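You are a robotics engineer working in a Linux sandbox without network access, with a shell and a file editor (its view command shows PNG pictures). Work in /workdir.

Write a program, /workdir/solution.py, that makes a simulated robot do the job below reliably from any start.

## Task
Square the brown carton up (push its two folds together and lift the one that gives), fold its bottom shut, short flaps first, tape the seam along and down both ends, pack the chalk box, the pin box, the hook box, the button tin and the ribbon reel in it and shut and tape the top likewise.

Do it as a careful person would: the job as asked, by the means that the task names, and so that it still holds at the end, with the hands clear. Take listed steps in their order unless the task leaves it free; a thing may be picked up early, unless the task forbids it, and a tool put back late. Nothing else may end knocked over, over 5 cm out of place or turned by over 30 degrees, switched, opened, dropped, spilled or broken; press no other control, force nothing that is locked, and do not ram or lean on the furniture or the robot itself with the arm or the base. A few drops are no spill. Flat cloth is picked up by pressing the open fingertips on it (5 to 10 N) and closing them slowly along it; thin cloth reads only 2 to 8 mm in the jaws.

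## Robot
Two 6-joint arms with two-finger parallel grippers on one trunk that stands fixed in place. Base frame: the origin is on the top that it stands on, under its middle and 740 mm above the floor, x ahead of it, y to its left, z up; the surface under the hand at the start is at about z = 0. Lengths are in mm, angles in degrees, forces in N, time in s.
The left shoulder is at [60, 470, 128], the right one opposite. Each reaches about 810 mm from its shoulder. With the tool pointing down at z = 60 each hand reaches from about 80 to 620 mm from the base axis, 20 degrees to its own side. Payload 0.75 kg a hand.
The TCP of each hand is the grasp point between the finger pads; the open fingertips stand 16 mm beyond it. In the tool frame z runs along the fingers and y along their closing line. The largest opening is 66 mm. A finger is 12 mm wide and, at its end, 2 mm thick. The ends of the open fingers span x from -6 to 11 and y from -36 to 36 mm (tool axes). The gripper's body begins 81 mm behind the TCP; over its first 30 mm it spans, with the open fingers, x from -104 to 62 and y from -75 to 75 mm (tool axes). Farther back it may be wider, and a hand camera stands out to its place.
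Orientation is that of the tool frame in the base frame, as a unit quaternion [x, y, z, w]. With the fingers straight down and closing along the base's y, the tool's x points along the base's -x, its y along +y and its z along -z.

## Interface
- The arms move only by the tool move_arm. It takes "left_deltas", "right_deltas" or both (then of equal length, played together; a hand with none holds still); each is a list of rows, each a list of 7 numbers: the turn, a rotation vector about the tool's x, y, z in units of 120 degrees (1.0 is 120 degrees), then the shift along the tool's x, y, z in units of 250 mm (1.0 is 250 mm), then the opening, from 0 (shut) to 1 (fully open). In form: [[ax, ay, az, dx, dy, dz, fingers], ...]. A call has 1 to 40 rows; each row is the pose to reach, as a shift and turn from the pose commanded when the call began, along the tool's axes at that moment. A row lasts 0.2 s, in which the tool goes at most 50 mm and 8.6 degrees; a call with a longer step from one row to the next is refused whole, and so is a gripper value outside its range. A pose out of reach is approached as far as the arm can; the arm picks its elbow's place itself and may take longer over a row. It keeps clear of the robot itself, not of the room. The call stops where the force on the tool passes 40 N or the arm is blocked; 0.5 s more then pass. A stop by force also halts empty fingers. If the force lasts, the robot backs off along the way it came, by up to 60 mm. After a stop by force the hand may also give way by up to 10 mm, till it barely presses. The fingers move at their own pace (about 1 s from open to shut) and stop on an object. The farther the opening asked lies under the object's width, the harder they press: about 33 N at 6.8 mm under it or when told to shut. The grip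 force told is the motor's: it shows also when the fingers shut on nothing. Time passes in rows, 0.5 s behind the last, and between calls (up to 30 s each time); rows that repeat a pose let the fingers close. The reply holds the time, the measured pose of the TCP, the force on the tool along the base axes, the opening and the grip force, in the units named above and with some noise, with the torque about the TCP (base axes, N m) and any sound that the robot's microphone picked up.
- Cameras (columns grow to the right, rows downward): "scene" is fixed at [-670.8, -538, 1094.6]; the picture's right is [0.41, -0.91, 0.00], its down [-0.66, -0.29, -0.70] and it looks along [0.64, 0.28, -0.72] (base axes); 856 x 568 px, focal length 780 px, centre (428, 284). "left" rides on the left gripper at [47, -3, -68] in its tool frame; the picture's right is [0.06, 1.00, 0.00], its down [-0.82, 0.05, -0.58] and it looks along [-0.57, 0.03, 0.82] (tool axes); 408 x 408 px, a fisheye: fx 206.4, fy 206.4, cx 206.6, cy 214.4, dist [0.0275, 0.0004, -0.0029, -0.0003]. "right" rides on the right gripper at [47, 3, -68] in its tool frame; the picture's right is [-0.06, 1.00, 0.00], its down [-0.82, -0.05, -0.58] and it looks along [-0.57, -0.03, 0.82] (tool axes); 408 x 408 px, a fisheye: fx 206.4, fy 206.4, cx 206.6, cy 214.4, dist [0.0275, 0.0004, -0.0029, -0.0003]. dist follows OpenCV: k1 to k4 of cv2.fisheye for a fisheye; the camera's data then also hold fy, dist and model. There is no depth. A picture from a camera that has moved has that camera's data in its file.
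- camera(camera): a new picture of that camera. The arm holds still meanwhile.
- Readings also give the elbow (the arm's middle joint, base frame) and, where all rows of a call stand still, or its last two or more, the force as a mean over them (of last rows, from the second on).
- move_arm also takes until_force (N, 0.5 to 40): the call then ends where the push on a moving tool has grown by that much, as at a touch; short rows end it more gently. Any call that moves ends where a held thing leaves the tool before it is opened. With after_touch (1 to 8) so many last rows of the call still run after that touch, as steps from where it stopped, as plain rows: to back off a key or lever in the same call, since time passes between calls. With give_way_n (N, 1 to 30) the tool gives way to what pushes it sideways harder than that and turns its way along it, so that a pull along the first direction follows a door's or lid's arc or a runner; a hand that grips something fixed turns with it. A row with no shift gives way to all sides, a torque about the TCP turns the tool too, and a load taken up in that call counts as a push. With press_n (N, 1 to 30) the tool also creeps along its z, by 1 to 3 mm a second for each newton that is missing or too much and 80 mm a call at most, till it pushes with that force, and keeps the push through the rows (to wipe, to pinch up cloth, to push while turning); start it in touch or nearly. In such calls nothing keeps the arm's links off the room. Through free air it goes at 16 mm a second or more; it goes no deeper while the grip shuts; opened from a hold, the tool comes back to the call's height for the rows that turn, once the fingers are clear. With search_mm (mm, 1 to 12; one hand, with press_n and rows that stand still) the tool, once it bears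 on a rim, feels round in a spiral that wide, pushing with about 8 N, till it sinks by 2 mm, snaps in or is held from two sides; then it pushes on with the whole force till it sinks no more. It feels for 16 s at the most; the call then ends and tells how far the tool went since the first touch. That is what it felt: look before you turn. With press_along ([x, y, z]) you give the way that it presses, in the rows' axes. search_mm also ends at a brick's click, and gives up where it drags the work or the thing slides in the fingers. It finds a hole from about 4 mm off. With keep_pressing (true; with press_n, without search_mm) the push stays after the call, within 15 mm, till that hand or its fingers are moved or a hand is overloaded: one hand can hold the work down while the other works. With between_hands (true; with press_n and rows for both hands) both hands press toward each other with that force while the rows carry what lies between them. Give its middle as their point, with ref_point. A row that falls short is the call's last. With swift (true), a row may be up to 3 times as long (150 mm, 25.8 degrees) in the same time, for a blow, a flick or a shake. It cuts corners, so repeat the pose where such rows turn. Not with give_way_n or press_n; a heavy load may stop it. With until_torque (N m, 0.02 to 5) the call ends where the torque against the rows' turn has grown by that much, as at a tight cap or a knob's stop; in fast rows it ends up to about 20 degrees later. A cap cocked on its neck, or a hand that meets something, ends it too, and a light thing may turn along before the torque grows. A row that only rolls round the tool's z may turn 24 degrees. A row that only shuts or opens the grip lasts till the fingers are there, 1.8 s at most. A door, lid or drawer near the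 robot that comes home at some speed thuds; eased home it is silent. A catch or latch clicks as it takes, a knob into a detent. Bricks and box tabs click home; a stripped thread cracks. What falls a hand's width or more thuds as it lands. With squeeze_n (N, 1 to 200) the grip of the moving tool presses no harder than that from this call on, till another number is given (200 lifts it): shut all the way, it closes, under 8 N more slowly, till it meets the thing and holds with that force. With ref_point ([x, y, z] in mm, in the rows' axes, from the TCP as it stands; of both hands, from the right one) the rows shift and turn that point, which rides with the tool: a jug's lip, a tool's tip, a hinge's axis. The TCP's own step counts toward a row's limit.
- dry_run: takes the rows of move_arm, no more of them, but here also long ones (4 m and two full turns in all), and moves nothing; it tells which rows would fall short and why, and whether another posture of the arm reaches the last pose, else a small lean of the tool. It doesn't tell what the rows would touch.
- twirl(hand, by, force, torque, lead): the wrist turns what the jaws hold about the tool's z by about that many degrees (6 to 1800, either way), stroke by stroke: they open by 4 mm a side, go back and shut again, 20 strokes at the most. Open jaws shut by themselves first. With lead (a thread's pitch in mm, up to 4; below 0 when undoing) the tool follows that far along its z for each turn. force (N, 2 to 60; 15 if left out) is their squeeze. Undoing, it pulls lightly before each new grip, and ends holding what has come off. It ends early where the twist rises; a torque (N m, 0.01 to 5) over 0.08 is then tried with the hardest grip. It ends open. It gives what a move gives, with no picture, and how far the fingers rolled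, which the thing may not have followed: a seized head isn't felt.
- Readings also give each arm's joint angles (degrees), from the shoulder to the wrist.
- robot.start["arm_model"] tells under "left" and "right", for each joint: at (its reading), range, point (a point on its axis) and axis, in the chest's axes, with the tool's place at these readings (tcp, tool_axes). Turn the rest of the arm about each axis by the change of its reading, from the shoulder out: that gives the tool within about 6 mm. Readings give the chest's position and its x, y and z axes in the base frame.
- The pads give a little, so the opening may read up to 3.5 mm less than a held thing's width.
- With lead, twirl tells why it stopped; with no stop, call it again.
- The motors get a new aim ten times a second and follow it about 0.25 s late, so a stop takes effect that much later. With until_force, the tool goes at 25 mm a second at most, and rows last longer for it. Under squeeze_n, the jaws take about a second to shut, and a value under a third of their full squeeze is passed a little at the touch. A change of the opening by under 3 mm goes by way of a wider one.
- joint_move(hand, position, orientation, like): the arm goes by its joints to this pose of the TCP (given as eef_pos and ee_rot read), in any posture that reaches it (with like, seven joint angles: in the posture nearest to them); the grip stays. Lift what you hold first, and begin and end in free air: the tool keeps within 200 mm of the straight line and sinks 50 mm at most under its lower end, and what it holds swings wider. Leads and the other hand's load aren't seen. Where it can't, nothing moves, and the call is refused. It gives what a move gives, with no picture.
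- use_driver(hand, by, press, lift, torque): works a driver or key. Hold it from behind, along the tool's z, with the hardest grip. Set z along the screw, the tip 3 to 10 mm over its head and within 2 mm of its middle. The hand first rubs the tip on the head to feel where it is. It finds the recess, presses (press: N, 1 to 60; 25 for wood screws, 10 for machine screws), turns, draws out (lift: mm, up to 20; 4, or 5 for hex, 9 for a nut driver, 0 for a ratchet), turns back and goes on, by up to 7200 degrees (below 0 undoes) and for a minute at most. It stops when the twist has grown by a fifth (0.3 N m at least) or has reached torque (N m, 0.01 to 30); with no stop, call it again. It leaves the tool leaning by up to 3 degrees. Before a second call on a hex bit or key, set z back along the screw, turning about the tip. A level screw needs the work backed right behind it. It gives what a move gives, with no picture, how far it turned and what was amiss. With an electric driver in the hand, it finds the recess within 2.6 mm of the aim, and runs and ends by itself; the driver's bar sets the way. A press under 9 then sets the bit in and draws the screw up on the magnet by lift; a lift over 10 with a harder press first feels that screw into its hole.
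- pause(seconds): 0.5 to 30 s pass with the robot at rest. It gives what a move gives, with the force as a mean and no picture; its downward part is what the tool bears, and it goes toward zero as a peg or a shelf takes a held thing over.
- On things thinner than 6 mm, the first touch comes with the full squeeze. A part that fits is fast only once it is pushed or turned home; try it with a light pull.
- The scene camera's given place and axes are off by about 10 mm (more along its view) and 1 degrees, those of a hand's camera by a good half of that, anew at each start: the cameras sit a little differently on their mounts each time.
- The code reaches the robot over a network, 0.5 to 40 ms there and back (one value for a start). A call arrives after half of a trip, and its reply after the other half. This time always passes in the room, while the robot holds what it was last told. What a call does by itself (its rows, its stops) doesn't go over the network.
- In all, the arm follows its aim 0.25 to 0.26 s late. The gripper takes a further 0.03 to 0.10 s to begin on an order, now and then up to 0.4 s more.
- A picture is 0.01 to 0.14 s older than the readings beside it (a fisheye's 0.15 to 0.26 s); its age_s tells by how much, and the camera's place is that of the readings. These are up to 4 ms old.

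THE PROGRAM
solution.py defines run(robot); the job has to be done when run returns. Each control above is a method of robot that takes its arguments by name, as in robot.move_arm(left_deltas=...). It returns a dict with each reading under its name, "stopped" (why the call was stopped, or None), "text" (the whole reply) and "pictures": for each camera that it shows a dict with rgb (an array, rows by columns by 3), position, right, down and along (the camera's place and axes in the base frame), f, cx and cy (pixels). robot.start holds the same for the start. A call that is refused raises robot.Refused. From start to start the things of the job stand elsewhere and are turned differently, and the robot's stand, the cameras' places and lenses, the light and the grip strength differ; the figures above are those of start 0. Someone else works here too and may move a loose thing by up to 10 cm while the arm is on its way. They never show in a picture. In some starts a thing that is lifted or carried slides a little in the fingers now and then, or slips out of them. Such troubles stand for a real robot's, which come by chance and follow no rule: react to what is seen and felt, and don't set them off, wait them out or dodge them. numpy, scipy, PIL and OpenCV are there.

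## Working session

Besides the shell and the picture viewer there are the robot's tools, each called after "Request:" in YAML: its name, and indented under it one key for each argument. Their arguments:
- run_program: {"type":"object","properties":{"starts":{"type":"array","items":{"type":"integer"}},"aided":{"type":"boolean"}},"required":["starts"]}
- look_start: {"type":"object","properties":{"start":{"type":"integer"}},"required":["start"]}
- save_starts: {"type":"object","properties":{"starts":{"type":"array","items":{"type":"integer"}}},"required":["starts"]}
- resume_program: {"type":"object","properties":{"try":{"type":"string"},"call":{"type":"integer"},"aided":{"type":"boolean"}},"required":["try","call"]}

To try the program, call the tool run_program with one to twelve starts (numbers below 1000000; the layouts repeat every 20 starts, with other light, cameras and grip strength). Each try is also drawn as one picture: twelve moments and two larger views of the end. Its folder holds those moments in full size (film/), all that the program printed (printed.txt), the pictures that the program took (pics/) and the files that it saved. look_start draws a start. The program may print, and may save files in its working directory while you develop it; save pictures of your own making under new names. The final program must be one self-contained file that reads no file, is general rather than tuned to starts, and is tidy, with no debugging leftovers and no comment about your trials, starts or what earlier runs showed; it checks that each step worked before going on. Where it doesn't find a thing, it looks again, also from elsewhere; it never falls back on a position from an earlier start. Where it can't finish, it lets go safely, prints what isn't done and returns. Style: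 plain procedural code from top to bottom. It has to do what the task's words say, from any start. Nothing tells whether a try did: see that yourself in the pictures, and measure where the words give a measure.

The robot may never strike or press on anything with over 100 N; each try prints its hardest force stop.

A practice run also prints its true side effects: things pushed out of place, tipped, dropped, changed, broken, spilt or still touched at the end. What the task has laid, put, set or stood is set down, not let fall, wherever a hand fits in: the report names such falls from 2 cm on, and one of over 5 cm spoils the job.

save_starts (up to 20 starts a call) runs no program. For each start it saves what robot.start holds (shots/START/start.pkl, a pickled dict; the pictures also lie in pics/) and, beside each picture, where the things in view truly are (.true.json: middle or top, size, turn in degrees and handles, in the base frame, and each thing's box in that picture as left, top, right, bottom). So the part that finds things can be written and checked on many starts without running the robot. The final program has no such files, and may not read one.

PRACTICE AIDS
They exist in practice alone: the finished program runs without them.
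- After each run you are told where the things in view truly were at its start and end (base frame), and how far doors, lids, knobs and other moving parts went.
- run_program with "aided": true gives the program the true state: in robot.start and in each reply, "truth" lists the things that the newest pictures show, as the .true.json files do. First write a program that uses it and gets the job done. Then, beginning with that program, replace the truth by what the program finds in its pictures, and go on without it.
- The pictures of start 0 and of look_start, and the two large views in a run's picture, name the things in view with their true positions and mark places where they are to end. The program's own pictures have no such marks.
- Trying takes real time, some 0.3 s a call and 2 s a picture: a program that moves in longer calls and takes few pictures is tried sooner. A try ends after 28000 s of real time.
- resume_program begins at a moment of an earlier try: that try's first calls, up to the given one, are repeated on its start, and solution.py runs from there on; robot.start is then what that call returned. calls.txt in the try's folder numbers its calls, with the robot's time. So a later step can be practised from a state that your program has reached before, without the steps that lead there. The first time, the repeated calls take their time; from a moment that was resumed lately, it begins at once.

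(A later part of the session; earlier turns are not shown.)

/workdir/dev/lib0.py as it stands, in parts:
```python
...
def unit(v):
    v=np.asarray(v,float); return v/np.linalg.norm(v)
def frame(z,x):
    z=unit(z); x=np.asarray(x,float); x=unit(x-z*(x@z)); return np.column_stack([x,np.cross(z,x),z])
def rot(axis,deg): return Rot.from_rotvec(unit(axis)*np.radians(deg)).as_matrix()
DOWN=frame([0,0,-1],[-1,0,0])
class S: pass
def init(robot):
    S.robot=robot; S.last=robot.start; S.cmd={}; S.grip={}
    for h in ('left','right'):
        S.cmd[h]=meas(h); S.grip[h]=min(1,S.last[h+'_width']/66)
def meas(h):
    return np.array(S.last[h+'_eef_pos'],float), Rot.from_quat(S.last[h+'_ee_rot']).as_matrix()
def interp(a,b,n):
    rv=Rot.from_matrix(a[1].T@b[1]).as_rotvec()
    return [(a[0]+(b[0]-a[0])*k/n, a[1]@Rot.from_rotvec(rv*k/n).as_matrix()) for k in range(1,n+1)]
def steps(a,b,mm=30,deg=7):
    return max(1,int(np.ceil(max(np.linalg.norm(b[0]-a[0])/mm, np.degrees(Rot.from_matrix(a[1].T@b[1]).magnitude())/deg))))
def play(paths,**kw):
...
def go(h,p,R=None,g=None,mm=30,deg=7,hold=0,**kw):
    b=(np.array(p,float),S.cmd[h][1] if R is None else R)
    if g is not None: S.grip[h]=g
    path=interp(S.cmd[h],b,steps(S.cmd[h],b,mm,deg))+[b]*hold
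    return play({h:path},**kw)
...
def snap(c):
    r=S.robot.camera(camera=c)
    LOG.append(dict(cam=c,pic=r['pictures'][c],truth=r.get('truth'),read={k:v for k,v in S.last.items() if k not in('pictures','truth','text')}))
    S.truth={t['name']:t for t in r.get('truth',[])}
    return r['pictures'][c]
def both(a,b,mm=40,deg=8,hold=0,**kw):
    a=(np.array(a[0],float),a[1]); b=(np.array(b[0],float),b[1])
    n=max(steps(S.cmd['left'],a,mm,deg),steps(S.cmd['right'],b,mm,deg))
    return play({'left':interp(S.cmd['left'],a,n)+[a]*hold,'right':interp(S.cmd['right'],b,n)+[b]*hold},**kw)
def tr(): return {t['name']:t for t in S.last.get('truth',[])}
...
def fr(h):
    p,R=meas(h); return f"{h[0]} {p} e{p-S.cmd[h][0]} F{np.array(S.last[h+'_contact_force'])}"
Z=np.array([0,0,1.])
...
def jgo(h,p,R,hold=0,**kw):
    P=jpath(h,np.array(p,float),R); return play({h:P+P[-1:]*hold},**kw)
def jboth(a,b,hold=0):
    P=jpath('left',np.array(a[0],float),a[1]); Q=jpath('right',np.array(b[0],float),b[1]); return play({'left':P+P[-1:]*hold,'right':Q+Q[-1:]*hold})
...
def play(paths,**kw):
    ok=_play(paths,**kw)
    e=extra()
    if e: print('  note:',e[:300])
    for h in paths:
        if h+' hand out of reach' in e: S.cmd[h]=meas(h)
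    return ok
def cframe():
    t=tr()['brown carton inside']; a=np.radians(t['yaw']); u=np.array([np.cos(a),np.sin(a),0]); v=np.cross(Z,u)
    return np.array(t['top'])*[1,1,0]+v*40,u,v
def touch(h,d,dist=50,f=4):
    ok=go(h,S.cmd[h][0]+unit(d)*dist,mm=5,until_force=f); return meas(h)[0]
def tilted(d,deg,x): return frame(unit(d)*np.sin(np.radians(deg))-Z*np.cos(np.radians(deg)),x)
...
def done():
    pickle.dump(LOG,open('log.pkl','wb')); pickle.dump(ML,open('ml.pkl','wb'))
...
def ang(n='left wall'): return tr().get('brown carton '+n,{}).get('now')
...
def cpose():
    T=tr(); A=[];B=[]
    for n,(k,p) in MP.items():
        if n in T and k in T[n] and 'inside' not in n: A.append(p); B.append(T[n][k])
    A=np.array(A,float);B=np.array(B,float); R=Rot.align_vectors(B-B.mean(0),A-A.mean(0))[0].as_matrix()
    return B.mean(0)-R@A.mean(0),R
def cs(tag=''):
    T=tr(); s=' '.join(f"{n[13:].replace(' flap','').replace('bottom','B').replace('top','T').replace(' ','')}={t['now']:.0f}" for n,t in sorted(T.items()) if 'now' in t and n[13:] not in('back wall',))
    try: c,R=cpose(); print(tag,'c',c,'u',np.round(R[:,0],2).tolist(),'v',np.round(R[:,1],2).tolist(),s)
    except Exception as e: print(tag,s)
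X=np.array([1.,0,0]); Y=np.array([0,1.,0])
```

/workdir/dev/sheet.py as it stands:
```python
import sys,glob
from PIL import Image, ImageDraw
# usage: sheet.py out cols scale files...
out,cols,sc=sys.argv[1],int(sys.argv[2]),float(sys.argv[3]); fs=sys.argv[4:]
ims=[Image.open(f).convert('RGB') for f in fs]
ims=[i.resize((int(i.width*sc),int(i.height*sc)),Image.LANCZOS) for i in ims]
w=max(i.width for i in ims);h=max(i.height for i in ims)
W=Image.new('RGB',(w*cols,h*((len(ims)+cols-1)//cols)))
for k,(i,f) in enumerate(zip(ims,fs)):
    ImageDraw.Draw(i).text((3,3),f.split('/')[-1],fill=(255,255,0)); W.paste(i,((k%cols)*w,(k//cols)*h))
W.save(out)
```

```bash
cd /workdir; cat > dev/lib1.py <<'E'
def settle(*hands,n=1,tol=1.5):
    for k in range(n):
        tg={h:S.cmd[h] for h in hands}
        if all(np.linalg.norm(meas(h)[0]-tg[h][0])<tol for h in hands): return
        for h in hands: S.cmd[h]=meas(h)
        play({h:interp(S.cmd[h],tg[h],steps(S.cmd[h],tg[h])+1) for h in hands})
def way(h,pts,mm=30,deg=7):
    out=[]; a=S.cmd[h]
    for b in pts:
        seg=interp(a,b,steps(a,b,mm,deg)); out+=[s+tuple(b[2:]) for s in seg]; a=b
    return out
def ways(L,R,mm=30,deg=7,hold=0,**kw):
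    oa=[];ob=[]; a=S.cmd['left']; b=S.cmd['right']
    for p,q in zip(L,R):
        n=max(steps(a,p,mm,deg),steps(b,q,mm,deg))
        oa+=[s+tuple(p[2:]) for s in interp(a,p,n)]; ob+=[s+tuple(q[2:]) for s in interp(b,q,n)]; a=p;b=q
    return play({'left':oa+oa[-1:]*hold,'right':ob+ob[-1:]*hold},**kw)
def look():
    snap('scene'); S.last=S.robot.pause(seconds=0.5)
def sframe():
    c,C=cpose(); a=unit(C[:,0]*[1,1,0]); a=a*np.sign(a[0]); return c*[1,1,0],a,np.cross(Z,a)
def rad(d): return np.radians(d)
def sin(d): return np.sin(np.radians(d))
def cos(d): return np.cos(np.radians(d))
def tipat(p,R): return np.array(p,float)-R[:,2]*16,R
ITEMS=['chalk box','pin box','hook box','button tin','ribbon reel']
E
cat > dev/e14.py <<'E'
def run(robot):
    init(robot)
    T=tr(); b=T['trimmings board']; B=rot(Z,b['yaw']); bc=np.array(b['centre'])*[1,1,0]
    cells=[bc+B@[i*70,j*30,0] for i in(-1,1) for j in(-1,1)]
    m=max(cells,key=lambda p:min(np.linalg.norm(p[:2]-T[n]['centre'][:2]) for n in ITEMS))
    R=frame(-Z,B[:,1]*-np.sign(B[0,1]))
    c,u,v=cframe(); m2=c+40*u; R2=rot(Z,60)@DOWN
    jboth((m+Z*90,R),(m2+Z*80,R2)); go('left',m+Z*45); settle('left'); p=touch('left',-Z)
    go('left',p-Z*10,hold=1); print(fr('left'))
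    go('left',p-Z*10+np.array([215,275,0])-bc,mm=15,hold=1); print(fr('left')); go('left',S.cmd['left'][0]+Z*150)
    print(tr()['trimmings board'])
    go('right',m2+Z*40);p=touch('right',-Z,60)
    go('right',p-Z*1,hold=2)
    go('right',[220,-152,p[2]-5],rot(Z,8)@R2,mm=15,hold=2)
    go('right',S.cmd['right'][0]+Z*120); jgo("right",[250,-380,150],DOWN)
    c,u,v=cframe(); print(c,u)
    fl=c-110*u; frr=c+261*u; hinge=c+110*u
    RL=tilted(u,42,-v); RR=tilted(-u,15,-v)
    S.grip['left']=0; S.grip['right']=0
    pl=fl-u*9-RL[:,2]*16; pr=frr+u*14-RR[:,2]*16
    jboth((pl+Z*100,RL),(pr+Z*100,RR))
    both((pl+Z*20,RL),(pr+Z*20,RR),hold=2)
    pl[2]=touch('left',-Z)[2]-4
    pr[2]=touch('right',-Z)[2]+2
    both((pl,RL),(pr,RR),hold=2); print(fr('left'),fr('right'))
    pl=pl+u*12; pr=pr-u*12; pl0=pl.copy(); pr0=pr.copy()
    for k in range(12):
        both((pl,RL),(pr,RR),mm=5,hold=1)
        if S.last['right_contact_force'][1]<-20: break
        pl=pl+u*2-v*2.5; pr=pr-u*2+Z*0.5
    print(fr('left'),fr('right'))
    dl=pl-pl0; pr0=meas('right')[0]; dr=pr-pr0
    for th in (5,8,12,20,30,45,60,75,90):
        w=np.clip(1.3-th/30,0.2,1); a=np.radians(th)
        both((pl0+dl*w,RL),(pr0+dr*w+150*(u*(np.cos(a)-1)+Z*(np.sin(a)-0.035)),RR),mm=8,hold=1); print(th,ang(),end='; ')
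    c,u,v=cframe(); hinge=c+110*u+Z*4
    pr,RR=S.cmd['right']; tip=pr+RR[:,2]*16
    R2=tilted(-u,-5,-v)
    d=tip-hinge; r=np.hypot(d@u,d[2]); a0=np.degrees(np.arctan2(d[2],d@u)); print(r,a0)
    def P(a,r): a=np.radians(a); return hinge+r*(u*np.cos(a)+Z*np.sin(a))+v*(d@v)-R2[:,2]*16
    go('right',P(a0-1,r+3),R2,deg=4); print(ang(),fr('right'))
    go('right',P(a0+5,r-4),hold=1); print(ang(),fr('right'))
    go('left',S.cmd['left'][0]-u*10+Z*50,mm=15); go('left',S.cmd['left'][0]-u*150+Z*150); print(ang(),fr('right'),cframe()[0])
    for a in range(100,141,10):
        go('right',P(a-4,r-6),mm=10,hold=1); print(a,ang(),end='; ')
    S.last=robot.pause(seconds=3)
    play({'right':[(P(a,r-6),R2) for a in range(132,60,-4)]}); print('rel',ang())
    S.grip['right']=1
    go('right',S.cmd['right'][0]+[0,-60,80]); look(); cs()
    c,C=cpose(); u,v,w=C.T
    t=12; psi=35
    zc=np.array([-sin(psi)*cos(t),cos(psi)*cos(t),-sin(t)])
    Rt=frame(zc,[1,0,0]); pt=np.array([15,-100,77])
    p,R=c+C@pt,C@Rt
    jgo('right',p-R[:,2]*70+[0,-80,60],R); go('right',p-R[:,2]*70); go('right',p,hold=1); print(fr('right'))
    go('right',p,g=0,mm=3,hold=5); print(fr('right'),S.last['right_width']); cs()
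    c1=np.array([220,-40,0]); yaw=-115-np.degrees(np.arctan2(v[1],v[0])); pts=[]
    for k in range(1,7):
        a=min(1,k/4); b=max(0,(k-1)/5)
        Ck=rot(Z,yaw*b)@rot(u,-90*a)@C
        ck=c+(c1-c)*k/6; ck[2]=120*abs(Ck[2,1])+79*abs(Ck[2,2])+20
        pts.append((ck+Ck@pt,Ck@rot([1,0,0],t*min(1,k/3))@Rt))
    play({'right':way('right',pts,20,6)}); cs()
    go('right',S.cmd['right'][0]-Z*18,mm=6,hold=1); cs()
    go('right',S.cmd['right'][0],g=0.6,hold=4); cs()
    go('right',S.cmd['right'][0]+Z*60); look(); cs()
    done()
E
cat dev/lib0.py dev/lib1.py dev/e14.py > solution.py
```

```text
(no output)
```

Request:
run_program:
  starts: [11]
  aided: true

```text
start 11: the program ran to its end; ended at 96 s after 63 calls; force stops 0; side effects: none; picture: runs/030_start11/film.png
truly, at the start (base frame, mm): brown carton middle [138.0, -253.0, 2.0], turned -92.0 degrees; chalk box middle [188.0, 60.0, 26.0], turned 87.0 degrees; brown carton inside top [99.0, -251.0, 79.0], turned -92.0 degrees; pin box middle [282.0, 242.0, 23.0], turned 95.0 degrees; hook box middle [284.0, 142.0, 25.0], turned 91.0 degrees; button tin middle [184.0, 246.0, 26.0], turned 91.0 degrees; ribbon reel middle [184.0, 154.0, 26.0], turned 81.0 degrees; carton leaflet middle [470.0, -345.0, 133.0], turned -90.0 degrees; trimmings board middle [234.0, 153.0, 6.0], turned 91.0 degrees; brown carton front top flap middle [222.0, -256.0, 2.0], turned to 0.0 degrees (shut 90.0, open 0.0); brown carton left top flap middle [220.0, -221.0, 8.0], turned to 0.0 degrees (shut 90.0, open 0.0); brown carton back top flap middle [216.0, -406.0, 11.0], turned to 0.0 degrees (shut 90.0, open 0.0); brown carton left wall middle [140.0, -217.0, 8.0], turned to 2.0 degrees (shut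 90.0, open 0.0); brown carton back wall middle [132.0, -402.0, 11.0], turned to 178.0 degrees (shut 90.0, open 0.0); green t-shirt middle [633.0, 4.0, 29.0]; purple shorts middle [465.0, 284.0, 22.0]
truly, at the end (base frame, mm): brown carton middle [238.0, -96.0, 2.0], turned -91.0 degrees; chalk box middle [187.0, 54.0, 26.0], turned 85.0 degrees; brown carton inside top [199.0, -96.0, 79.0], turned -91.0 degrees; pin box middle [277.0, 320.0, 17.0], turned 90.0 degrees; hook box middle [267.0, 255.0, 25.0], turned 89.0 degrees; button tin middle [184.0, 246.0, 26.0], turned 91.0 degrees; ribbon reel middle [184.0, 154.0, 26.0], turned 81.0 degrees; brown carton left bottom flap middle [159.0, -60.0, 8.0], turned to 0.0 degrees (shut 90.0, open 0.0); brown carton front bottom flap middle [154.0, -95.0, 2.0], turned to 0.3 degrees (shut 90.0, open 0.0); brown carton left wall middle [239.0, -61.0, 8.0], turned to 2.0 degrees (shut 90.0, open 0.0); trimmings board middle [234.0, 153.0, 6.0], turned 91.0 degrees; brown carton back bottom flap middle [152.0, -245.0, 11.0], turned to 0.5 degrees (shut 90.0, open 0.0); brown carton back wall middle [236.0, -246.0, 11.0], turned to 178.0 degrees (shut 90.0, open 0.0); brown carton left top flap middle [319.0, -62.0, 8.0], turned to 0.0 degrees (shut 90.0, open 0.0); brown carton front top flap middle [322.0, -98.0, 2.0], turned to 0.0 degrees (shut 90.0, open 0.0); brown carton back top flap middle [320.0, -247.0, 11.0], turned to 0.0 degrees (shut 90.0, open 0.0)
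truly, parts that move: brown carton front top flap turns from 90 (shut) to 0 (open) degrees: 0 at the start, 0 to 0 on the way, 0 at the end; brown carton left top flap turns from 90 (shut) to 0 (open) degrees: 0 at the start, 0 to 0 on the way, 0 at the end; brown carton back top flap turns from 90 (shut) to 0 (open) degrees: 0 at the start, 0 to 0 on the way, 0 at the end; brown carton left wall turns from 90 (shut) to 0 (open) degrees: 2 at the start, 2 to 2 on the way, 2 at the end; brown carton back wall turns from 90 (shut) to 0 (open) degrees: 178 at the start, 178 to 178 on the way, 178 at the end; brown carton front bottom flap turns from 90 (shut) to 0 (open) degrees: 0 at the start, 0 to 0.3 on the way, 0.3 at the end; brown carton left bottom flap turns from 90 (shut) to 0 (open) degrees: 0 at the start, 0 to 0 on the way, 0 at the end; brown carton back bottom flap turns from 90 (shut) to 0 (open) degrees: 0 at the start, 0 to 0.5 on the way, 0.5 at the end
.0], 'size': [270.0, 200.0, 12.0], 'yaw': 91.0, 'tilt': 0, 'foot_top_z': [0.0, 12.0]}
[ 212.  -122.7    0. ] [-0. -1.  0.]
  note: right hand out of reach, approached as far as the arm can: row 5 (row 5: the arm would meet the robot's body; short by 4.0 mm and 0.0 degrees)
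l [213.2   4.4  34. ] e[-1.1 -2.6  4.3] F[ 0.  -1.3  6.3] r [ 203.5 -402.3   17.1] e[-3.6 -0.5 -2.5] F[-1.7 -0.9 -0.4]
l [188.1 -22.6  32. ] e[1.9 3.9 2.3] F[-0.5  3.6  1.7] r [ 203.8 -369.9   22.7] e[-3.9 -2.1 -2.4] F[-1.6 -1.3 -1.8]
5 2.0; 8 2.0; 12 2.0; 20 2.0; 30 2.0; 45 2.0; 60 2.0; 75 2.0; 90 2.0; 148.5937282535145 89.09486358732363
2.0 r [ 207.6 -219.6  168.6] e[ 0.3 -3.3 -2.8] F[-0.2 -2.1 -0.8]
2.0 r [ 207.5 -205.8  161.4] e[-0.  -4.9 -2.8] F[-0.4 -3.4 -0.3]
2.0 r [ 207.5 -205.1  161.9] e[-0.  -4.2 -2.3] F[-1.2 -2.2  0. ] [ 213.  -102.7    0. ]
100 2.0; 110 2.0; 120 2.0; 130 2.0; 140 2.0; rel 2.0
 c [ 198.7 -166.5  -29.5] u [-0.27, -0.67, -0.69] v [0.94, -0.03, -0.34] backB=0 backT=0 frontB=0 leftB=0 leftT=0 leftwall=2
  note: right hand out of reach, approached as far as the arm can: row 19 (row 19: the arm would meet the robot's body; short by 1.0 mm and 6.0 degrees)
  note: the left upper arm leant on something, up to 5 N
  note: the left upper arm leant on something, up to 12 N
r [ 109.9 -230.6   44. ] e[-6.6  0.5  1.2] F[-5.3 -2.5  9.3]
  note: the left upper arm leant on something, up to 6 N
r [ 116.3 -231.7   42.5] e[-0.2 -0.6 -0.3] F[-0.7  0.5  1.7] 0.0
 c [ 237.5 -157.3  -22.7] u [-0.01, -0.61, -0.79] v [1.0, -0.01, -0.0] backB=0 backT=0 frontB=0 frontT=0 leftB=0 leftT=0 leftwall=2
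  note: right hand out of reach, approached as far as the arm can: row 26 (row 26: the arm would meet the robot's body; short by 13.0 mm and 5.0 degrees) // the left upper arm leant on something, up to 14 N
 c [ 237.5 -157.3  -22.7] u [-0.01, -0.61, -0.79] v [1.0, -0.01, -0.0] backB=0 backT=0 frontB=0 frontT=0 leftB=0 leftT=0 leftwall=2
  note: the left upper arm leant on something, up to 8 N
 c [ 237.5 -157.3  -22.7] u [-0.01, -0.61, -0.79] v [1.0, -0.01, -0.0] backB=0 backT=0 frontB=0 frontT=0 leftB=0 leftT=0 leftwall=2
  note: the left upper arm leant on something, up to 7 N
 c [ 237.5 -157.3  -22.7] u [-0.01, -0.61, -0.79] v [1.0, -0.01, -0.0] backB=0 backT=0 frontB=0 frontT=0 leftB=0 leftT=0 leftwall=2
  note: the left upper arm leant on something, up to 8 N
 c [ 237.5 -157.3  -22.7] u [-0.01, -0.61, -0.79] v [1.0, -0.01, -0.0] backB=0 backT=0 frontB=0 frontT=0 leftB=0 leftT=0 leftwall=2
```

```bash
cd /workdir; head -4 runs/030_start11/printed.txt | cut -c1-250;  python3 dev/sheet.py dev/a.png 3 0.7 runs/030_start11/film/0[0-5]*.png
```

```text
l [267.2  80.2  51. ] e[ 0.1 -2.3 10.1] F[-0.9  2.8 17.3]
l [250.2 190.2  52.7] e[  2.1 -14.3  11.8] F[ 1.3 -7.8 16.5]
{'name': 'trimmings board', 'centre': [234.0, 153.0, 6.0], 'size': [270.0, 200.0, 12.0], 'yaw': 91.0, 'tilt': 0, 'foot_top_z': [0.0, 12.0]}
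[ 212.  -122.7    0. ] [-0. -1.  0.]
```

View /workdir/dev/a.png

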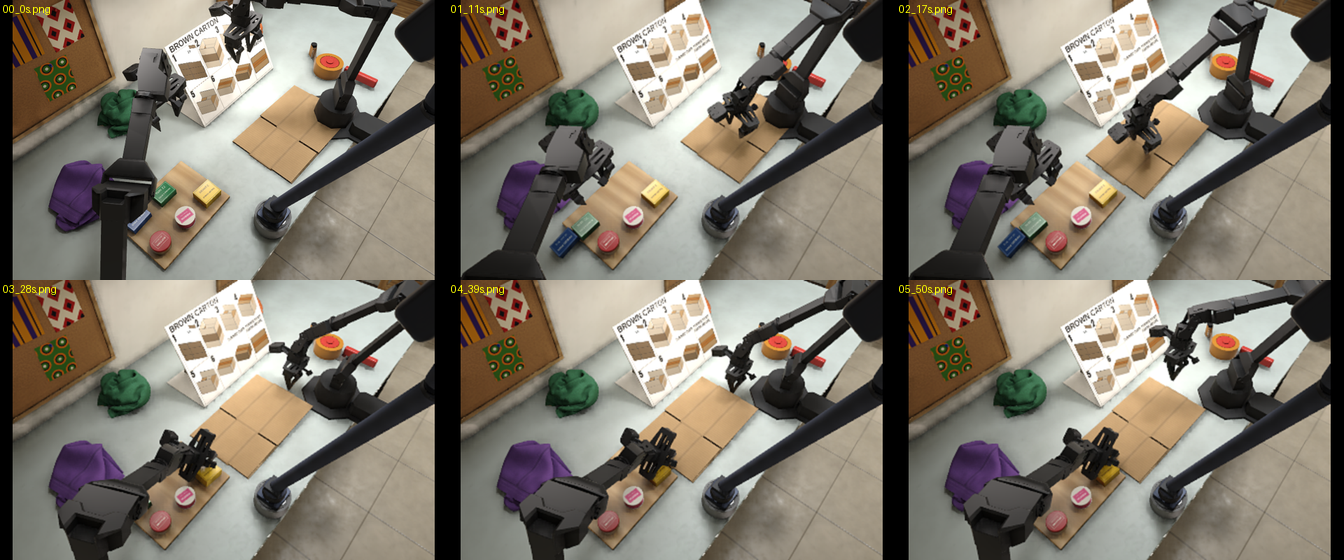

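```bash
cd /workdir; python3 - <<'E'
s=open('dev/e14.py').read()
s=s.replace("[i*70,j*30,0]","[i*85,j*42,0]").replace("R=frame(-Z,B[:,1]*-np.sign(B[0,1]))","R=frame(-Z,B[:,0]*-np.sign(B[1,0]))")
s=s.replace("go('left',S.cmd['left'][0]-u*150+Z*150);","go('left',S.cmd['left'][0]-u*70+Z*120); jgo('left',[300,300,250],DOWN);")
s=s.replace("    print(tr()['trimmings board'])\n","    print(tr()['trimmings board']['centre'],tr()['trimmings board']['yaw'])\n")
s=s.replace("    c,u,v=cframe(); hinge=c+110*u+Z*4\n","    if ang()<60: return\n    c,u,v=cframe(); hinge=c+110*u+Z*4\n")
open('dev/e14.py','w').write(s)
E
cat dev/lib0.py dev/lib1.py dev/e14.py > solution.py
```

```text
(no output)
```

Request:
run_program:
  starts: [11]
  aided: true

```text
start 11: the program ran to its end; ended at 99 s after 59 calls; force stops 0; side effects: pk goods was pushed out of place; picture: runs/031_start11/film.png
truly, at the start (base frame, mm): brown carton middle [138.0, -253.0, 2.0], turned -92.0 degrees; chalk box middle [188.0, 60.0, 26.0], turned 87.0 degrees; brown carton inside top [99.0, -251.0, 79.0], turned -92.0 degrees; pin box middle [282.0, 242.0, 23.0], turned 95.0 degrees; hook box middle [284.0, 142.0, 25.0], turned 91.0 degrees; button tin middle [184.0, 246.0, 26.0], turned 91.0 degrees; ribbon reel middle [184.0, 154.0, 26.0], turned 81.0 degrees; carton leaflet middle [470.0, -345.0, 133.0], turned -90.0 degrees; trimmings board middle [234.0, 153.0, 6.0], turned 91.0 degrees; brown carton front top flap middle [222.0, -256.0, 2.0], turned to 0.0 degrees (shut 90.0, open 0.0); brown carton left top flap middle [220.0, -221.0, 8.0], turned to 0.0 degrees (shut 90.0, open 0.0); brown carton back top flap middle [216.0, -406.0, 11.0], turned to 0.0 degrees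 (shut 90.0, open 0.0); brown carton left wall middle [140.0, -217.0, 8.0], turned to 2.0 degrees (shut 90.0, open 0.0); brown carton back wall middle [132.0, -402.0, 11.0], turned to 178.0 degrees (shut 90.0, open 0.0); green t-shirt middle [633.0, 4.0, 29.0]; purple shorts middle [465.0, 284.0, 22.0]
truly, at the end (base frame, mm): brown carton middle [267.0, 14.0, 122.0], turned 160.0 degrees; chalk box middle [170.0, 170.0, 26.0], turned 87.0 degrees; brown carton inside top [241.0, -59.0, 161.0], turned 160.0 degrees; pin box middle [265.0, 352.0, 23.0], turned 95.0 degrees; hook box middle [267.0, 252.0, 25.0], turned 91.0 degrees; button tin middle [167.0, 356.0, 26.0], turned 91.0 degrees; ribbon reel middle [167.0, 264.0, 26.0], turned 81.0 degrees; brown carton back bottom flap middle [155.0, -92.0, 205.0], turned to -1.4 degrees (shut 90.0, open 0.0); brown carton right bottom flap middle [107.0, 0.0, 201.0], turned to 0.1 degrees (shut 90.0, open 0.0); brown carton back wall middle [156.0, -92.0, 122.0], turned to 117.6 degrees (shut 90.0, open 0.0); brown carton front bottom flap middle [267.0, 13.0, 205.0], turned to 0.8 degrees (shut 90.0, open 0.0); brown carton left bottom flap middle [316.0, -78.0, 201.0], turned to -0.4 degrees (shut 90.0, open 0.0); brown carton right wall middle [107.0, 0.0, 122.0], turned to 62.4 degrees (shut 90.0, open 0.0); brown carton left wall middle [316.0, -78.0, 122.0], turned to 62.4 degrees (shut 90.0, open 0.0); brown carton back top flap middle [155.0, -92.0, 38.0], turned to -1.5 degrees (shut 90.0, open 0.0); brown carton right top flap middle [107.0, 0.0, 42.0], turned to -0.0 degrees (shut 90.0, open 0.0)
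truly, parts that move: brown carton front top flap turns from 90 (shut) to 0 (open) degrees: 0 at the start, 0 to 2.2 on the way, 1.1 at the end; brown carton left top flap turns from 90 (shut) to 0 (open) degrees: 0 at the start, 0 to 0 on the way, 0 at the end; brown carton back top flap turns from 90 (shut) to 0 (open) degrees: 0 at the start, -2.8 to 0 on the way, -1.5 at the end; brown carton left wall turns from 90 (shut) to 0 (open) degrees: 2 at the start, 2 to 118.8 on the way, 62.4 at the end; brown carton back wall turns from 90 (shut) to 0 (open) degrees: 178 at the start, 61.2 to 178 on the way, 117.6 at the end; brown carton front bottom flap turns from 90 (shut) to 0 (open) degrees: 0 at the start, 0 to 1.1 on the way, 0.8 at the end; brown carton left bottom flap turns from 90 (shut) to 0 (open) degrees: 0 at the start, -0.5 to 0 on the way, -0.4 at the end; brown carton back bottom flap turns from 90 (shut) to 0 (open) degrees: 0 at the start, -8.2 to 0.9 on the way, -1.4 at the end
l [278.7  65.8  25.7] e[ 1.4 -2.2  9.7] F[-2.2  2.4 10. ]
l [261.2 176.6  26.7] e[  2.9 -13.4  10.7] F[ 1.2 -8.2 13.1]
[217.0, 263.0, 6.0] 91.0
[ 211. -118.    0.] [ 0. -1.  0.]
  note: right hand out of reach, approached as far as the arm can: row 5 (row 5: the arm would meet the robot's body; short by 4.0 mm and 0.0 degrees)
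l [210.7  10.6   9.1] e[-0.3 -1.1  4. ] F[-0.7 -1.3  2.6] r [ 211.9 -397.    18.9] e[ 0.9  0.1 -1.4] F[ 2.2  0.2 -1.2]
l [214.2  -0.2   8.7] e[18.2 12.1  3.6] F[-3.7 29.9 19.1] r [ 209.1 -387.4   18. ] e[ -1.9 -14.3  -5.3] F[ -3.2 -24.7   7.4]
5 2.0; 8 2.0; 12 2.0; 20 18.4; 30 27.7; 45 42.4; 60 60.4; 75 77.6; 90 93.3; 144.40887377949457 91.56238735082745
93.8 r [ 211.1 -238.3  162.5] e[ 1.6 -6.8 -4.8] F[-0.6 -6.2 -0.5]
113.8 r [ 211.5 -225.9  154.3] e[ 2.3 -9.  -5.1] F[-1.4 -7.4 -0.4]
105.0 r [ 209.8 -221.3  155.9] e[ 0.6 -4.4 -3.5] F[-0.6 -1.2  0.3] [ 211.  -137.6    0. ]
100 105.1; 110 110.9; 120 116.8; 130 118.8; 140 118.0; rel None
 c [204.8 -62.2  67. ] u [0.04, -0.99, -0.14] v [1.0, 0.04, -0.03] backB=1 backT=0 leftB=-0 leftT=0 leftwall=66 rightB=0
r [110.6 -95.6 139.4] e[ 2.3 -3.8 -4.9] F[ 0.7 -2.3  0.5]
r [110.1 -94.1 139.5] e[ 1.8 -2.3 -4.8] F[ 0.9 -2.   1.3] 2.9
 c [201.4 -42.8  59.2] u [-0.01, -0.95, -0.3] v [1.0, 0.01, -0.08] backB=-8 backT=0 frontB=1 frontT=2 leftB=-0 leftT=0 leftwall=52 rightB=0
 c [212.7 -35.9 126.4] u [-0.87, 0.49, -0.04] v [0.04, -0.01, -1.0] backB=-2 backT=-1 frontB=1 frontT=2 leftB=-0 leftT=0 leftwall=66 rightB=0
 c [214.  -32.5 121.6] u [-0.85, 0.53, 0.01] v [0.01, 0.03, -1.0] backB=-2 backT=-3 frontB=1 frontT=2 leftB=-0 leftT=0 leftwall=62 rightB=0
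 c [213.8 -34.1 121.7] u [-0.85, 0.53, 0.01] v [0.01, 0.03, -1.0] backB=-1 backT=-2 frontB=1 frontT=1 leftB=-0 leftT=0 leftwall=62 rightB=0
 c [208.9 -39.  121.4] u [-0.88, 0.48, 0.01] v [-0.02, -0.0, -1.0] backB=-1 backT=-2 frontB=1 leftB=-0 leftwall=62 rightB=0 rightT=-0 rightwall=62
```

```bash
cd /workdir
python3 - <<'E'
s=open('dev/e14.py').read()
a=s.index("    c,u,v=cframe(); hinge=c+110*u+Z*4\n"); b=s.index("    S.grip['right']=1\n")
s=s[:a]+'''    pr,RR=S.cmd['right']; tip=meas('right')[0]+RR[:,2]*16
    R2=tilted(-u,-22,-v)
    corner=tip-u*6; corner[2]=157; hinge=corner-Z*153; off=np.array(u*-4-Z*10)
    def P(a,dz=0): return tipat(hinge+153*(u*cos(a)+Z*sin(a))+off+Z*dz,R2)
    go('right',*P(92),deg=4); print(ang(),fr('right'))
    go('right',*P(98,-4),hold=1); print(ang(),fr('right'))
    go('left',S.cmd['left'][0]-u*10+Z*50,mm=15); go('left',S.cmd['left'][0]-u*70+Z*120); jgo('left',[300,300,250],DOWN); print(ang(),fr('right'),cframe()[0])
    for a in (105,115,125,135,142):
        go('right',*P(a,-8),mm=10,hold=1); print(a,ang(),fr('right'),cframe()[0])
    S.last=robot.pause(seconds=2)
    play({'right':[P(a,max(-8,(110-a)*0.5)) for a in range(138,74,-4)]}); print('rel',ang())
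'''+s[b:]
s=s.replace("    done()\n","    flaps(162)\n    done()\n")
open('dev/e14.py','w').write(s)
E
cat > dev/f1.py <<'E'
def flaps(hs):
    c,a,b=sframe(); S.grip['left']=S.grip['right']=0
    def Q(s,th,r=52):
        o=a*s; tau=np.interp(th,[90,140],[20,10])
        z=unit(-Z-o*np.tan(rad(tau))+b*np.tan(rad(22)))
        return tipat(c+o*110+Z*hs+b*28+r*(Z*cos(th)-o*sin(th))+4*(o*cos(th)+Z*sin(th)),frame(z,-b))
    up=lambda q,d:(q[0]+Z*d,q[1])
    jboth(up(Q(-1,-22),80),up(Q(1,-22),80)); both(Q(-1,-22),Q(1,-22)); settle('left','right')
    for th in (0,20,45,70,90,110,130,145):
        L=np.linspace(th-15,th,2)
        ways([Q(-1,t) for t in L],[Q(1,t) for t in L],mm=8,hold=1); print(fr('left'),fr('right')); cs(str(th))
    S.last=S.robot.pause(seconds=2)
    ways([Q(-1,120),up(Q(-1,100),10),up(Q(-1,90),120)],[Q(1,120),up(Q(1,100),10),up(Q(1,90),120)],mm=15); look(); cs('rel')
    c,a,b=sframe(); S.grip['left']=S.grip['right']=1
    def Q(s,th,r=55):
        o=b*s
        return tipat(c+o*75+Z*(hs+4)+r*(Z*cos(th)-o*sin(th))+5*(o*cos(th)+Z*sin(th)),tilted(-o,45,o))
    jboth(up(Q(1,-25),80),up(Q(-1,-25),80)); both(Q(1,-25),Q(-1,-25)); settle('left','right')
    for th in (0,20,45,70,90,98):
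        L=np.linspace(th-8,th,2)
        ways([Q(1,t) for t in L],[Q(-1,t) for t in L],mm=8,hold=1); print(fr('left'),fr('right')); cs(str(th))
    S.last=S.robot.pause(seconds=2)
    ways([Q(1,t) for t in(70,45,20)]+[up(Q(1,0),50)],[Q(-1,t) for t in(70,45,20)]+[up(Q(-1,0),50)],mm=15); look(); cs('rel')
E
cat dev/lib0.py dev/lib1.py dev/f1.py dev/e14.py > solution.py
```

```text
(no output)
```

Request:
run_program:
  starts: [11]
  aided: true

```text
start 11: the program crashed; ended at 96 s after 58 calls; force stops 1, the hardest at 43 N; side effects: pk goods was pushed out of place; picture: runs/032_start11/film.png
truly, at the start (base frame, mm): brown carton middle [138.0, -253.0, 2.0], turned -92.0 degrees; chalk box middle [188.0, 60.0, 26.0], turned 87.0 degrees; brown carton inside top [99.0, -251.0, 79.0], turned -92.0 degrees; pin box middle [282.0, 242.0, 23.0], turned 95.0 degrees; hook box middle [284.0, 142.0, 25.0], turned 91.0 degrees; button tin middle [184.0, 246.0, 26.0], turned 91.0 degrees; ribbon reel middle [184.0, 154.0, 26.0], turned 81.0 degrees; carton leaflet middle [470.0, -345.0, 133.0], turned -90.0 degrees; trimmings board middle [234.0, 153.0, 6.0], turned 91.0 degrees; brown carton front top flap middle [222.0, -256.0, 2.0], turned to 0.0 degrees (shut 90.0, open 0.0); brown carton left top flap middle [220.0, -221.0, 8.0], turned to 0.0 degrees (shut 90.0, open 0.0); brown carton back top flap middle [216.0, -406.0, 11.0], turned to 0.0 degrees (shut 90.0, open 0.0); brown carton left wall middle [140.0, -217.0, 8.0], turned to 2.0 degrees (shut 90.0, open 0.0); brown carton back wall middle [132.0, -402.0, 11.0], turned to 178.0 degrees (shut 90.0, open 0.0); green t-shirt middle [633.0, 4.0, 29.0]; purple shorts middle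 [465.0, 284.0, 22.0]
truly, at the end (base frame, mm): brown carton middle [234.0, 44.0, 122.0], turned 160.0 degrees; chalk box middle [170.0, 170.0, 26.0], turned 87.0 degrees; brown carton inside top [208.0, -28.0, 161.0], turned 160.0 degrees; pin box middle [264.0, 352.0, 23.0], turned 95.0 degrees; hook box middle [266.0, 252.0, 25.0], turned 91.0 degrees; button tin middle [166.0, 356.0, 26.0], turned 91.0 degrees; ribbon reel middle [166.0, 264.0, 26.0], turned 81.0 degrees; brown carton back bottom flap middle [179.0, -101.0, 205.0], turned to -1.2 degrees (shut 90.0, open 0.0); brown carton right bottom flap middle [102.0, 10.0, 201.0], turned to 0.1 degrees (shut 90.0, open 0.0); brown carton back wall middle [180.0, -100.0, 122.0], turned to 90.7 degrees (shut 90.0, open 0.0); brown carton left bottom flap middle [312.0, -66.0, 201.0], turned to -0.4 degrees (shut 90.0, open 0.0); brown carton front bottom flap middle [234.0, 43.0, 205.0], turned to 0.8 degrees (shut 90.0, open 0.0); brown carton right wall middle [102.0, 10.0, 122.0], turned to 89.3 degrees (shut 90.0, open 0.0); brown carton left wall middle [312.0, -66.0, 122.0], turned to 89.3 degrees (shut 90.0, open 0.0); brown carton back top flap middle [179.0, -101.0, 38.0], turned to -1.1 degrees (shut 90.0, open 0.0); trimmings board middle [216.0, 263.0, 6.0], turned 91.0 degrees
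truly, parts that move: brown carton front top flap turns from 90 (shut) to 0 (open) degrees: 0 at the start, 0 to 1.5 on the way, 1.4 at the end; brown carton left top flap turns from 90 (shut) to 0 (open) degrees: 0 at the start, 0 to 0 on the way, -0 at the end; brown carton back top flap turns from 90 (shut) to 0 (open) degrees: 0 at the start, -1.1 to 0 on the way, -1.1 at the end; brown carton left wall turns from 90 (shut) to 0 (open) degrees: 2 at the start, 2 to 135.1 on the way, 89.3 at the end; brown carton back wall turns from 90 (shut) to 0 (open) degrees: 178 at the start, 45 to 178 on the way, 90.7 at the end; brown carton front bottom flap turns from 90 (shut) to 0 (open) degrees: 0 at the start, 0 to 1 on the way, 0.8 at the end; brown carton left bottom flap turns from 90 (shut) to 0 (open) degrees: 0 at the start, -0.4 to 0 on the way, -0.4 at the end; brown carton back bottom flap turns from 90 (shut) to 0 (open) degrees: 0 at the start, -3.2 to 0.9 on the way, -1.2 at the end
   0. ]
105 124.9 r [ 206.  -184.6  145.9] e[ 0.4 -4.  -2.7] F[-2.  -3.5  1. ] [ 211.  -171.3    0. ]
115 131.1 r [ 206.3 -159.6  136. ] e[ 0.7 -4.1 -3.5] F[-0.4 -3.8  0.1] [ 211.  -169.3    0. ]
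125 135.0 r [ 208.5 -138.4  128.5] e[ 2.9 -6.   2.3] F[-1.6 -7.3 11.7] [ 213.  -158.3    0. ]
135 135.1 r [ 212.  -119.6  128.5] e[ 6.4 -7.6 19.5] F[ -2.8 -13.7  30.4] [ 216.  -140.3    0. ]
STOPPED stopped in row 3 (right hand): the force on the tool passed its limit at 43 N (the readings are from after the
142 134.9 r [ 213.7 -110.8  129.7] e[0. 0. 0.] F[1.3 2.4 2.4] [ 218.  -130.3    0. ]
rel 88.3
 c [ 207.3 -161.6   78.6] u [0.02, -1.0, -0.0] v [1.0, 0.02, -0.0] backB=1 backT=0 frontB=1 frontT=0 rightB=0
r [ 106.7 -181.9  157.8] e[-1.  -2.9  2.2] F[-1.  -0.1  1. ]
r [ 107.3 -180.8  160.6] e[-0.4 -1.8  5. ] F[-0.8  0.   7.5] 4.3
 c [ 207.3 -161.1   78.5] u [0.02, -1.0, -0.0] v [1.0, 0.02, 0.0] backB=-3 backT=0 frontB=1 frontT=0 leftB=-0 leftT=-0 leftwall=90 rightB=0
 c [205.  -33.5 127.4] u [-0.94, 0.35, 0.02] v [-0.03, -0.01, -1.0] backB=-2 backT=0 frontB=1 frontT=2 leftB=-0 leftT=-0 leftwall=89 rightB=0
 c [207.  -27.9 121.5] u [-0.94, 0.35, 0.0] v [-0.0, 0.0, -1.0] backB=-1 backT=-1 frontB=1 frontT=2 leftB=-0 leftT=-0 leftwall=89 rightB=0
 c [207.  -27.9 121.6] u [-0.94, 0.35, -0.0] v [0.0, 0.0, -1.0] backB=-1 backT=-1 frontB=1 frontT=1 leftB=-0 leftT=-0 leftwall=89 rightB=0
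 c [206.9 -28.  121.7] u [-0.94, 0.34, 0.0] v [-0.0, 0.0, -1.0] backB=-1 backT=-1 frontB=1 leftB=-0 leftwall=89 rightB=0 rightwall=89
Traceback (most recent call last):
  File "solution.py", line 268, in run
    flaps(162)
    ~~~~~^^^^^
  File "solution.py", line 186, in flaps
    jboth(up(Q(-1,-22),80),up(Q(1,-22),80)); both(Q(-1,-22),Q(1,-22)); settle('left','right')
    ~~~~~^^^^^^^^^^^^^^^^^^^^^^^^^^^^^^^^^^
  File "solution.py", line 113, in jboth
    P=jpath('left',np.array(a[0],float),a[1]); Q=jpath('right',np.array(b[0],float),b[1]); return play({'left':P+P[-1:]*hold,'right':Q+Q[-1:]*hold})
  File "solution.py", line 104, in jpath
    assert q1 is not None and (q1>LO).all() and (q1<HI).all(),(h,p,q1)
           ^^^^^^^^^^^^^^^^^^^^^^^^^^^^^^^^^^^^^^^^^^^^^^^^^^
AssertionError: ('left', array([ 84.8,  40.6, 302.8]), array([ 97.2,  30.4,  35.7, -29.5, 127.4, 155.3]))
```

```bash
cd /workdir
cat > dev/f1.py <<'E'
up=lambda q,d:(q[0]+Z*d,q[1])
def shorts(hs):
    c,a,b=sframe(); S.grip['left']=S.grip['right']=0.8
    def Q(s,th,r=55):
        o=a*s
        return tipat(c+o*110+Z*hs+r*(Z*cos(th)-o*sin(th))+8*(o*cos(th)+Z*sin(th)*0.5),tilted(-o,20,-o))
    jboth(up(Q(-1,-22),60),up(Q(1,-22),60)); both(Q(-1,-22),Q(1,-22)); settle('left','right')
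    for th in (0,20,45,70,90,105):
        L=np.linspace(th-10,th,2)
        ways([Q(-1,t) for t in L],[Q(1,t) for t in L],mm=8,hold=1); print(fr('left'),fr('right')); cs(str(th))
    ways([Q(-1,t) for t in(70,45,20)]+[up(Q(-1,0),40)],[Q(1,t) for t in(70,45,20)]+[up(Q(1,0),40)],mm=15); look(); cs('rel')
    c,a,b=sframe(); S.grip['left']=S.grip['right']=0
    def Q(s,th,r=52):
        o=a*s; tau=np.interp(th,[90,140],[20,10])
        z=unit(-Z-o*np.tan(rad(tau))+s*b*np.tan(rad(22)))
        return tipat(c+o*110+Z*hs+s*b*28+r*(Z*cos(th)-o*sin(th))+4*(o*cos(th)+Z*sin(th)),frame(z,-s*b))
    jboth(up(Q(-1,35),50),up(Q(1,35),50)); both(Q(-1,35),Q(1,35)); settle('left','right')
    for th in (70,90,110,130,145):
        L=np.linspace(th-15,th,2)
        ways([Q(-1,t) for t in L],[Q(1,t) for t in L],mm=8,hold=1); print(fr('left'),fr('right')); cs(str(th))
    S.last=S.robot.pause(seconds=2)
    ways([Q(-1,120),up(Q(-1,100),10),up(Q(-1,90),120)],[Q(1,120),up(Q(1,100),10),up(Q(1,90),120)],mm=15); look(); cs('rel')
def longs(hs):
    c,a,b=sframe(); S.grip['left']=S.grip['right']=1
    def Q(s,th,r=55):
        o=b*s
        return tipat(c+o*75+Z*(hs+4)+r*(Z*cos(th)-o*sin(th))+5*(o*cos(th)+Z*sin(th)),tilted(-o,45,o))
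    jboth(up(Q(1,-25),100),up(Q(-1,-25),100)); both(Q(1,-25),Q(-1,-25)); settle('left','right')
    for th in (0,20,45,70,90,98):
        L=np.linspace(th-8,th,2)
        ways([Q(1,t) for t in L],[Q(-1,t) for t in L],mm=8,hold=1); print(fr('left'),fr('right')); cs(str(th))
    S.last=S.robot.pause(seconds=2)
    ways([Q(1,t) for t in(70,45,20)]+[up(Q(1,0),50)],[Q(-1,t) for t in(70,45,20)]+[up(Q(-1,0),50)],mm=15); look(); cs('rel')
E
cat > dev/e15.py <<'E'
def run(robot):
    init(robot); look(); shorts(162); longs(162); done()
E
python3 - <<'E'
s=open('dev/lib0.py').read()
a=s.index("def cs(tag"); b=s.index("X=np.array([1.")
s=s[:a]+'''def cs(tag=''):
    T=tr(); s=' '.join(f"{n[13]}{n.split()[-2][0].upper() if 'flap' in n else 'W'}={t['now']:.0f}" for n,t in sorted(T.items()) if 'now' in t and n[13:] not in('back wall',) and (abs(t['now'])>3))
    try: c,R=cpose(); print(tag,'c',np.round(c).astype(int),'yaw',round(np.degrees(np.arctan2(-R[1,0],-R[0,0]))),'v',np.round(R[:,1],2).tolist(),s)
    except Exception as e: print(tag,s)
'''+s[b:]
s=s.replace('''return f"{h[0]} {p} e{p-S.cmd[h][0]} F{np.array(S.last[h+'_contact_force'])}"''','''I=lambda v:','.join(str(int(round(x))) for x in v); return f"{h[0]} {I(p)} e {I(p-S.cmd[h][0])} F {I(S.last[h+'_contact_force'])} |"''')
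open('dev/lib0.py','w').write(s)
E
cat dev/lib0.py dev/lib1.py dev/f1.py dev/e15.py > solution.py
```

```text
(no output)
```

Request:
resume_program:
  try: "runs/032_start11"
  call: 58
  aided: true

```text
start 11: the program crashed; ended at 97 s after 2 calls; force stops 1, the hardest at 44 N; side effects: pk goods was pushed out of place; picture: runs/033_start11/film.png
truly, at the start (base frame, mm): brown carton middle [138.0, -253.0, 2.0], turned -92.0 degrees; chalk box middle [188.0, 60.0, 26.0], turned 87.0 degrees; brown carton inside top [99.0, -251.0, 79.0], turned -92.0 degrees; pin box middle [282.0, 242.0, 23.0], turned 95.0 degrees; hook box middle [284.0, 142.0, 25.0], turned 91.0 degrees; button tin middle [184.0, 246.0, 26.0], turned 91.0 degrees; ribbon reel middle [184.0, 154.0, 26.0], turned 81.0 degrees; carton leaflet middle [470.0, -345.0, 133.0], turned -90.0 degrees; trimmings board middle [234.0, 153.0, 6.0], turned 91.0 degrees; brown carton front top flap middle [222.0, -256.0, 2.0], turned to 0.0 degrees (shut 90.0, open 0.0); brown carton left top flap middle [220.0, -221.0, 8.0], turned to 0.0 degrees (shut 90.0, open 0.0); brown carton back top flap middle [216.0, -406.0, 11.0], turned to 0.0 degrees (shut 90.0, open 0.0); brown carton left wall middle [140.0, -217.0, 8.0], turned to 2.0 degrees (shut 90.0, open 0.0); brown carton back wall middle [132.0, -402.0, 11.0], turned to 178.0 degrees (shut 90.0, open 0.0); green t-shirt middle [633.0, 4.0, 29.0]; purple shorts middle [465.0, 284.0, 22.0]
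truly, at the end (base frame, mm): brown carton middle [231.0, 45.0, 122.0], turned 161.0 degrees; chalk box middle [170.0, 171.0, 26.0], turned 87.0 degrees; brown carton inside top [206.0, -28.0, 161.0], turned 161.0 degrees; pin box middle [265.0, 352.0, 23.0], turned 94.0 degrees; hook box middle [266.0, 253.0, 25.0], turned 90.0 degrees; button tin middle [167.0, 357.0, 26.0], turned 91.0 degrees; ribbon reel middle [166.0, 265.0, 26.0], turned 81.0 degrees; brown carton back bottom flap middle [178.0, -101.0, 205.0], turned to -1.3 degrees (shut 90.0, open 0.0); brown carton right bottom flap middle [99.0, 9.0, 201.0], turned to -0.0 degrees (shut 90.0, open 0.0); brown carton back wall middle [178.0, -100.0, 122.0], turned to 91.1 degrees (shut 90.0, open 0.0); brown carton left bottom flap middle [311.0, -64.0, 201.0], turned to -0.3 degrees (shut 90.0, open 0.0); brown carton front bottom flap middle [231.0, 44.0, 205.0], turned to 0.7 degrees (shut 90.0, open 0.0); brown carton right wall middle [99.0, 9.0, 122.0], turned to 88.9 degrees (shut 90.0, open 0.0); brown carton left wall middle [310.0, -64.0, 122.0], turned to 88.9 degrees (shut 90.0, open 0.0); brown carton back top flap middle [178.0, -101.0, 38.0], turned to -1.4 degrees (shut 90.0, open 0.0); trimmings board middle [216.0, 264.0, 6.0], turned 91.0 degrees
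truly, parts that move: brown carton front top flap turns from 90 (shut) to 0 (open) degrees: 0 at the start, 0 to 1.1 on the way, 1.1 at the end; brown carton left top flap turns from 90 (shut) to 0 (open) degrees: 0 at the start, 0 to 0 on the way, -0 at the end; brown carton back top flap turns from 90 (shut) to 0 (open) degrees: 0 at the start, -1.5 to 0 on the way, -1.4 at the end; brown carton left wall turns from 90 (shut) to 0 (open) degrees: 2 at the start, 2 to 135.1 on the way, 88.9 at the end; brown carton back wall turns from 90 (shut) to 0 (open) degrees: 178 at the start, 45 to 178 on the way, 91.1 at the end; brown carton front bottom flap turns from 90 (shut) to 0 (open) degrees: 0 at the start, 0 to 1 on the way, 0.7 at the end; brown carton left bottom flap turns from 90 (shut) to 0 (open) degrees: 0 at the start, -0.3 to 0 on the way, -0.3 at the end; brown carton back bottom flap turns from 90 (shut) to 0 (open) degrees: 0 at the start, -2.4 to 1 on the way, -1.3 at the end
Traceback (most recent call last):
  File "solution.py", line 213, in run
    init(robot); look(); shorts(162); longs(162); done()
                         ~~~~~~^^^^^
  File "solution.py", line 185, in shorts
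    jboth(up(Q(-1,-22),60),up(Q(1,-22),60)); both(Q(-1,-22),Q(1,-22)); settle('left','right')
    ~~~~~^^^^^^^^^^^^^^^^^^^^^^^^^^^^^^^^^^
  File "solution.py", line 113, in jboth
    P=jpath('left',np.array(a[0],float),a[1]); Q=jpath('right',np.array(b[0],float),b[1]); return play({'left':P+P[-1:]*hold,'right':Q+Q[-1:]*hold})
                                                 ~~~~~^^^^^^^^^^^^^^^^^^^^^^^^^^^^^^^^^^^
  File "solution.py", line 104, in jpath
    assert q1 is not None and (q1>LO).all() and (q1<HI).all(),(h,p,q1)
           ^^^^^^^^^^^^^^^^^^^^^^^^^^^^^^^^^^^^^^^^^^^^^^^^^^
AssertionError: ('right', array([339.7, -75.3, 286.5]), None)
```

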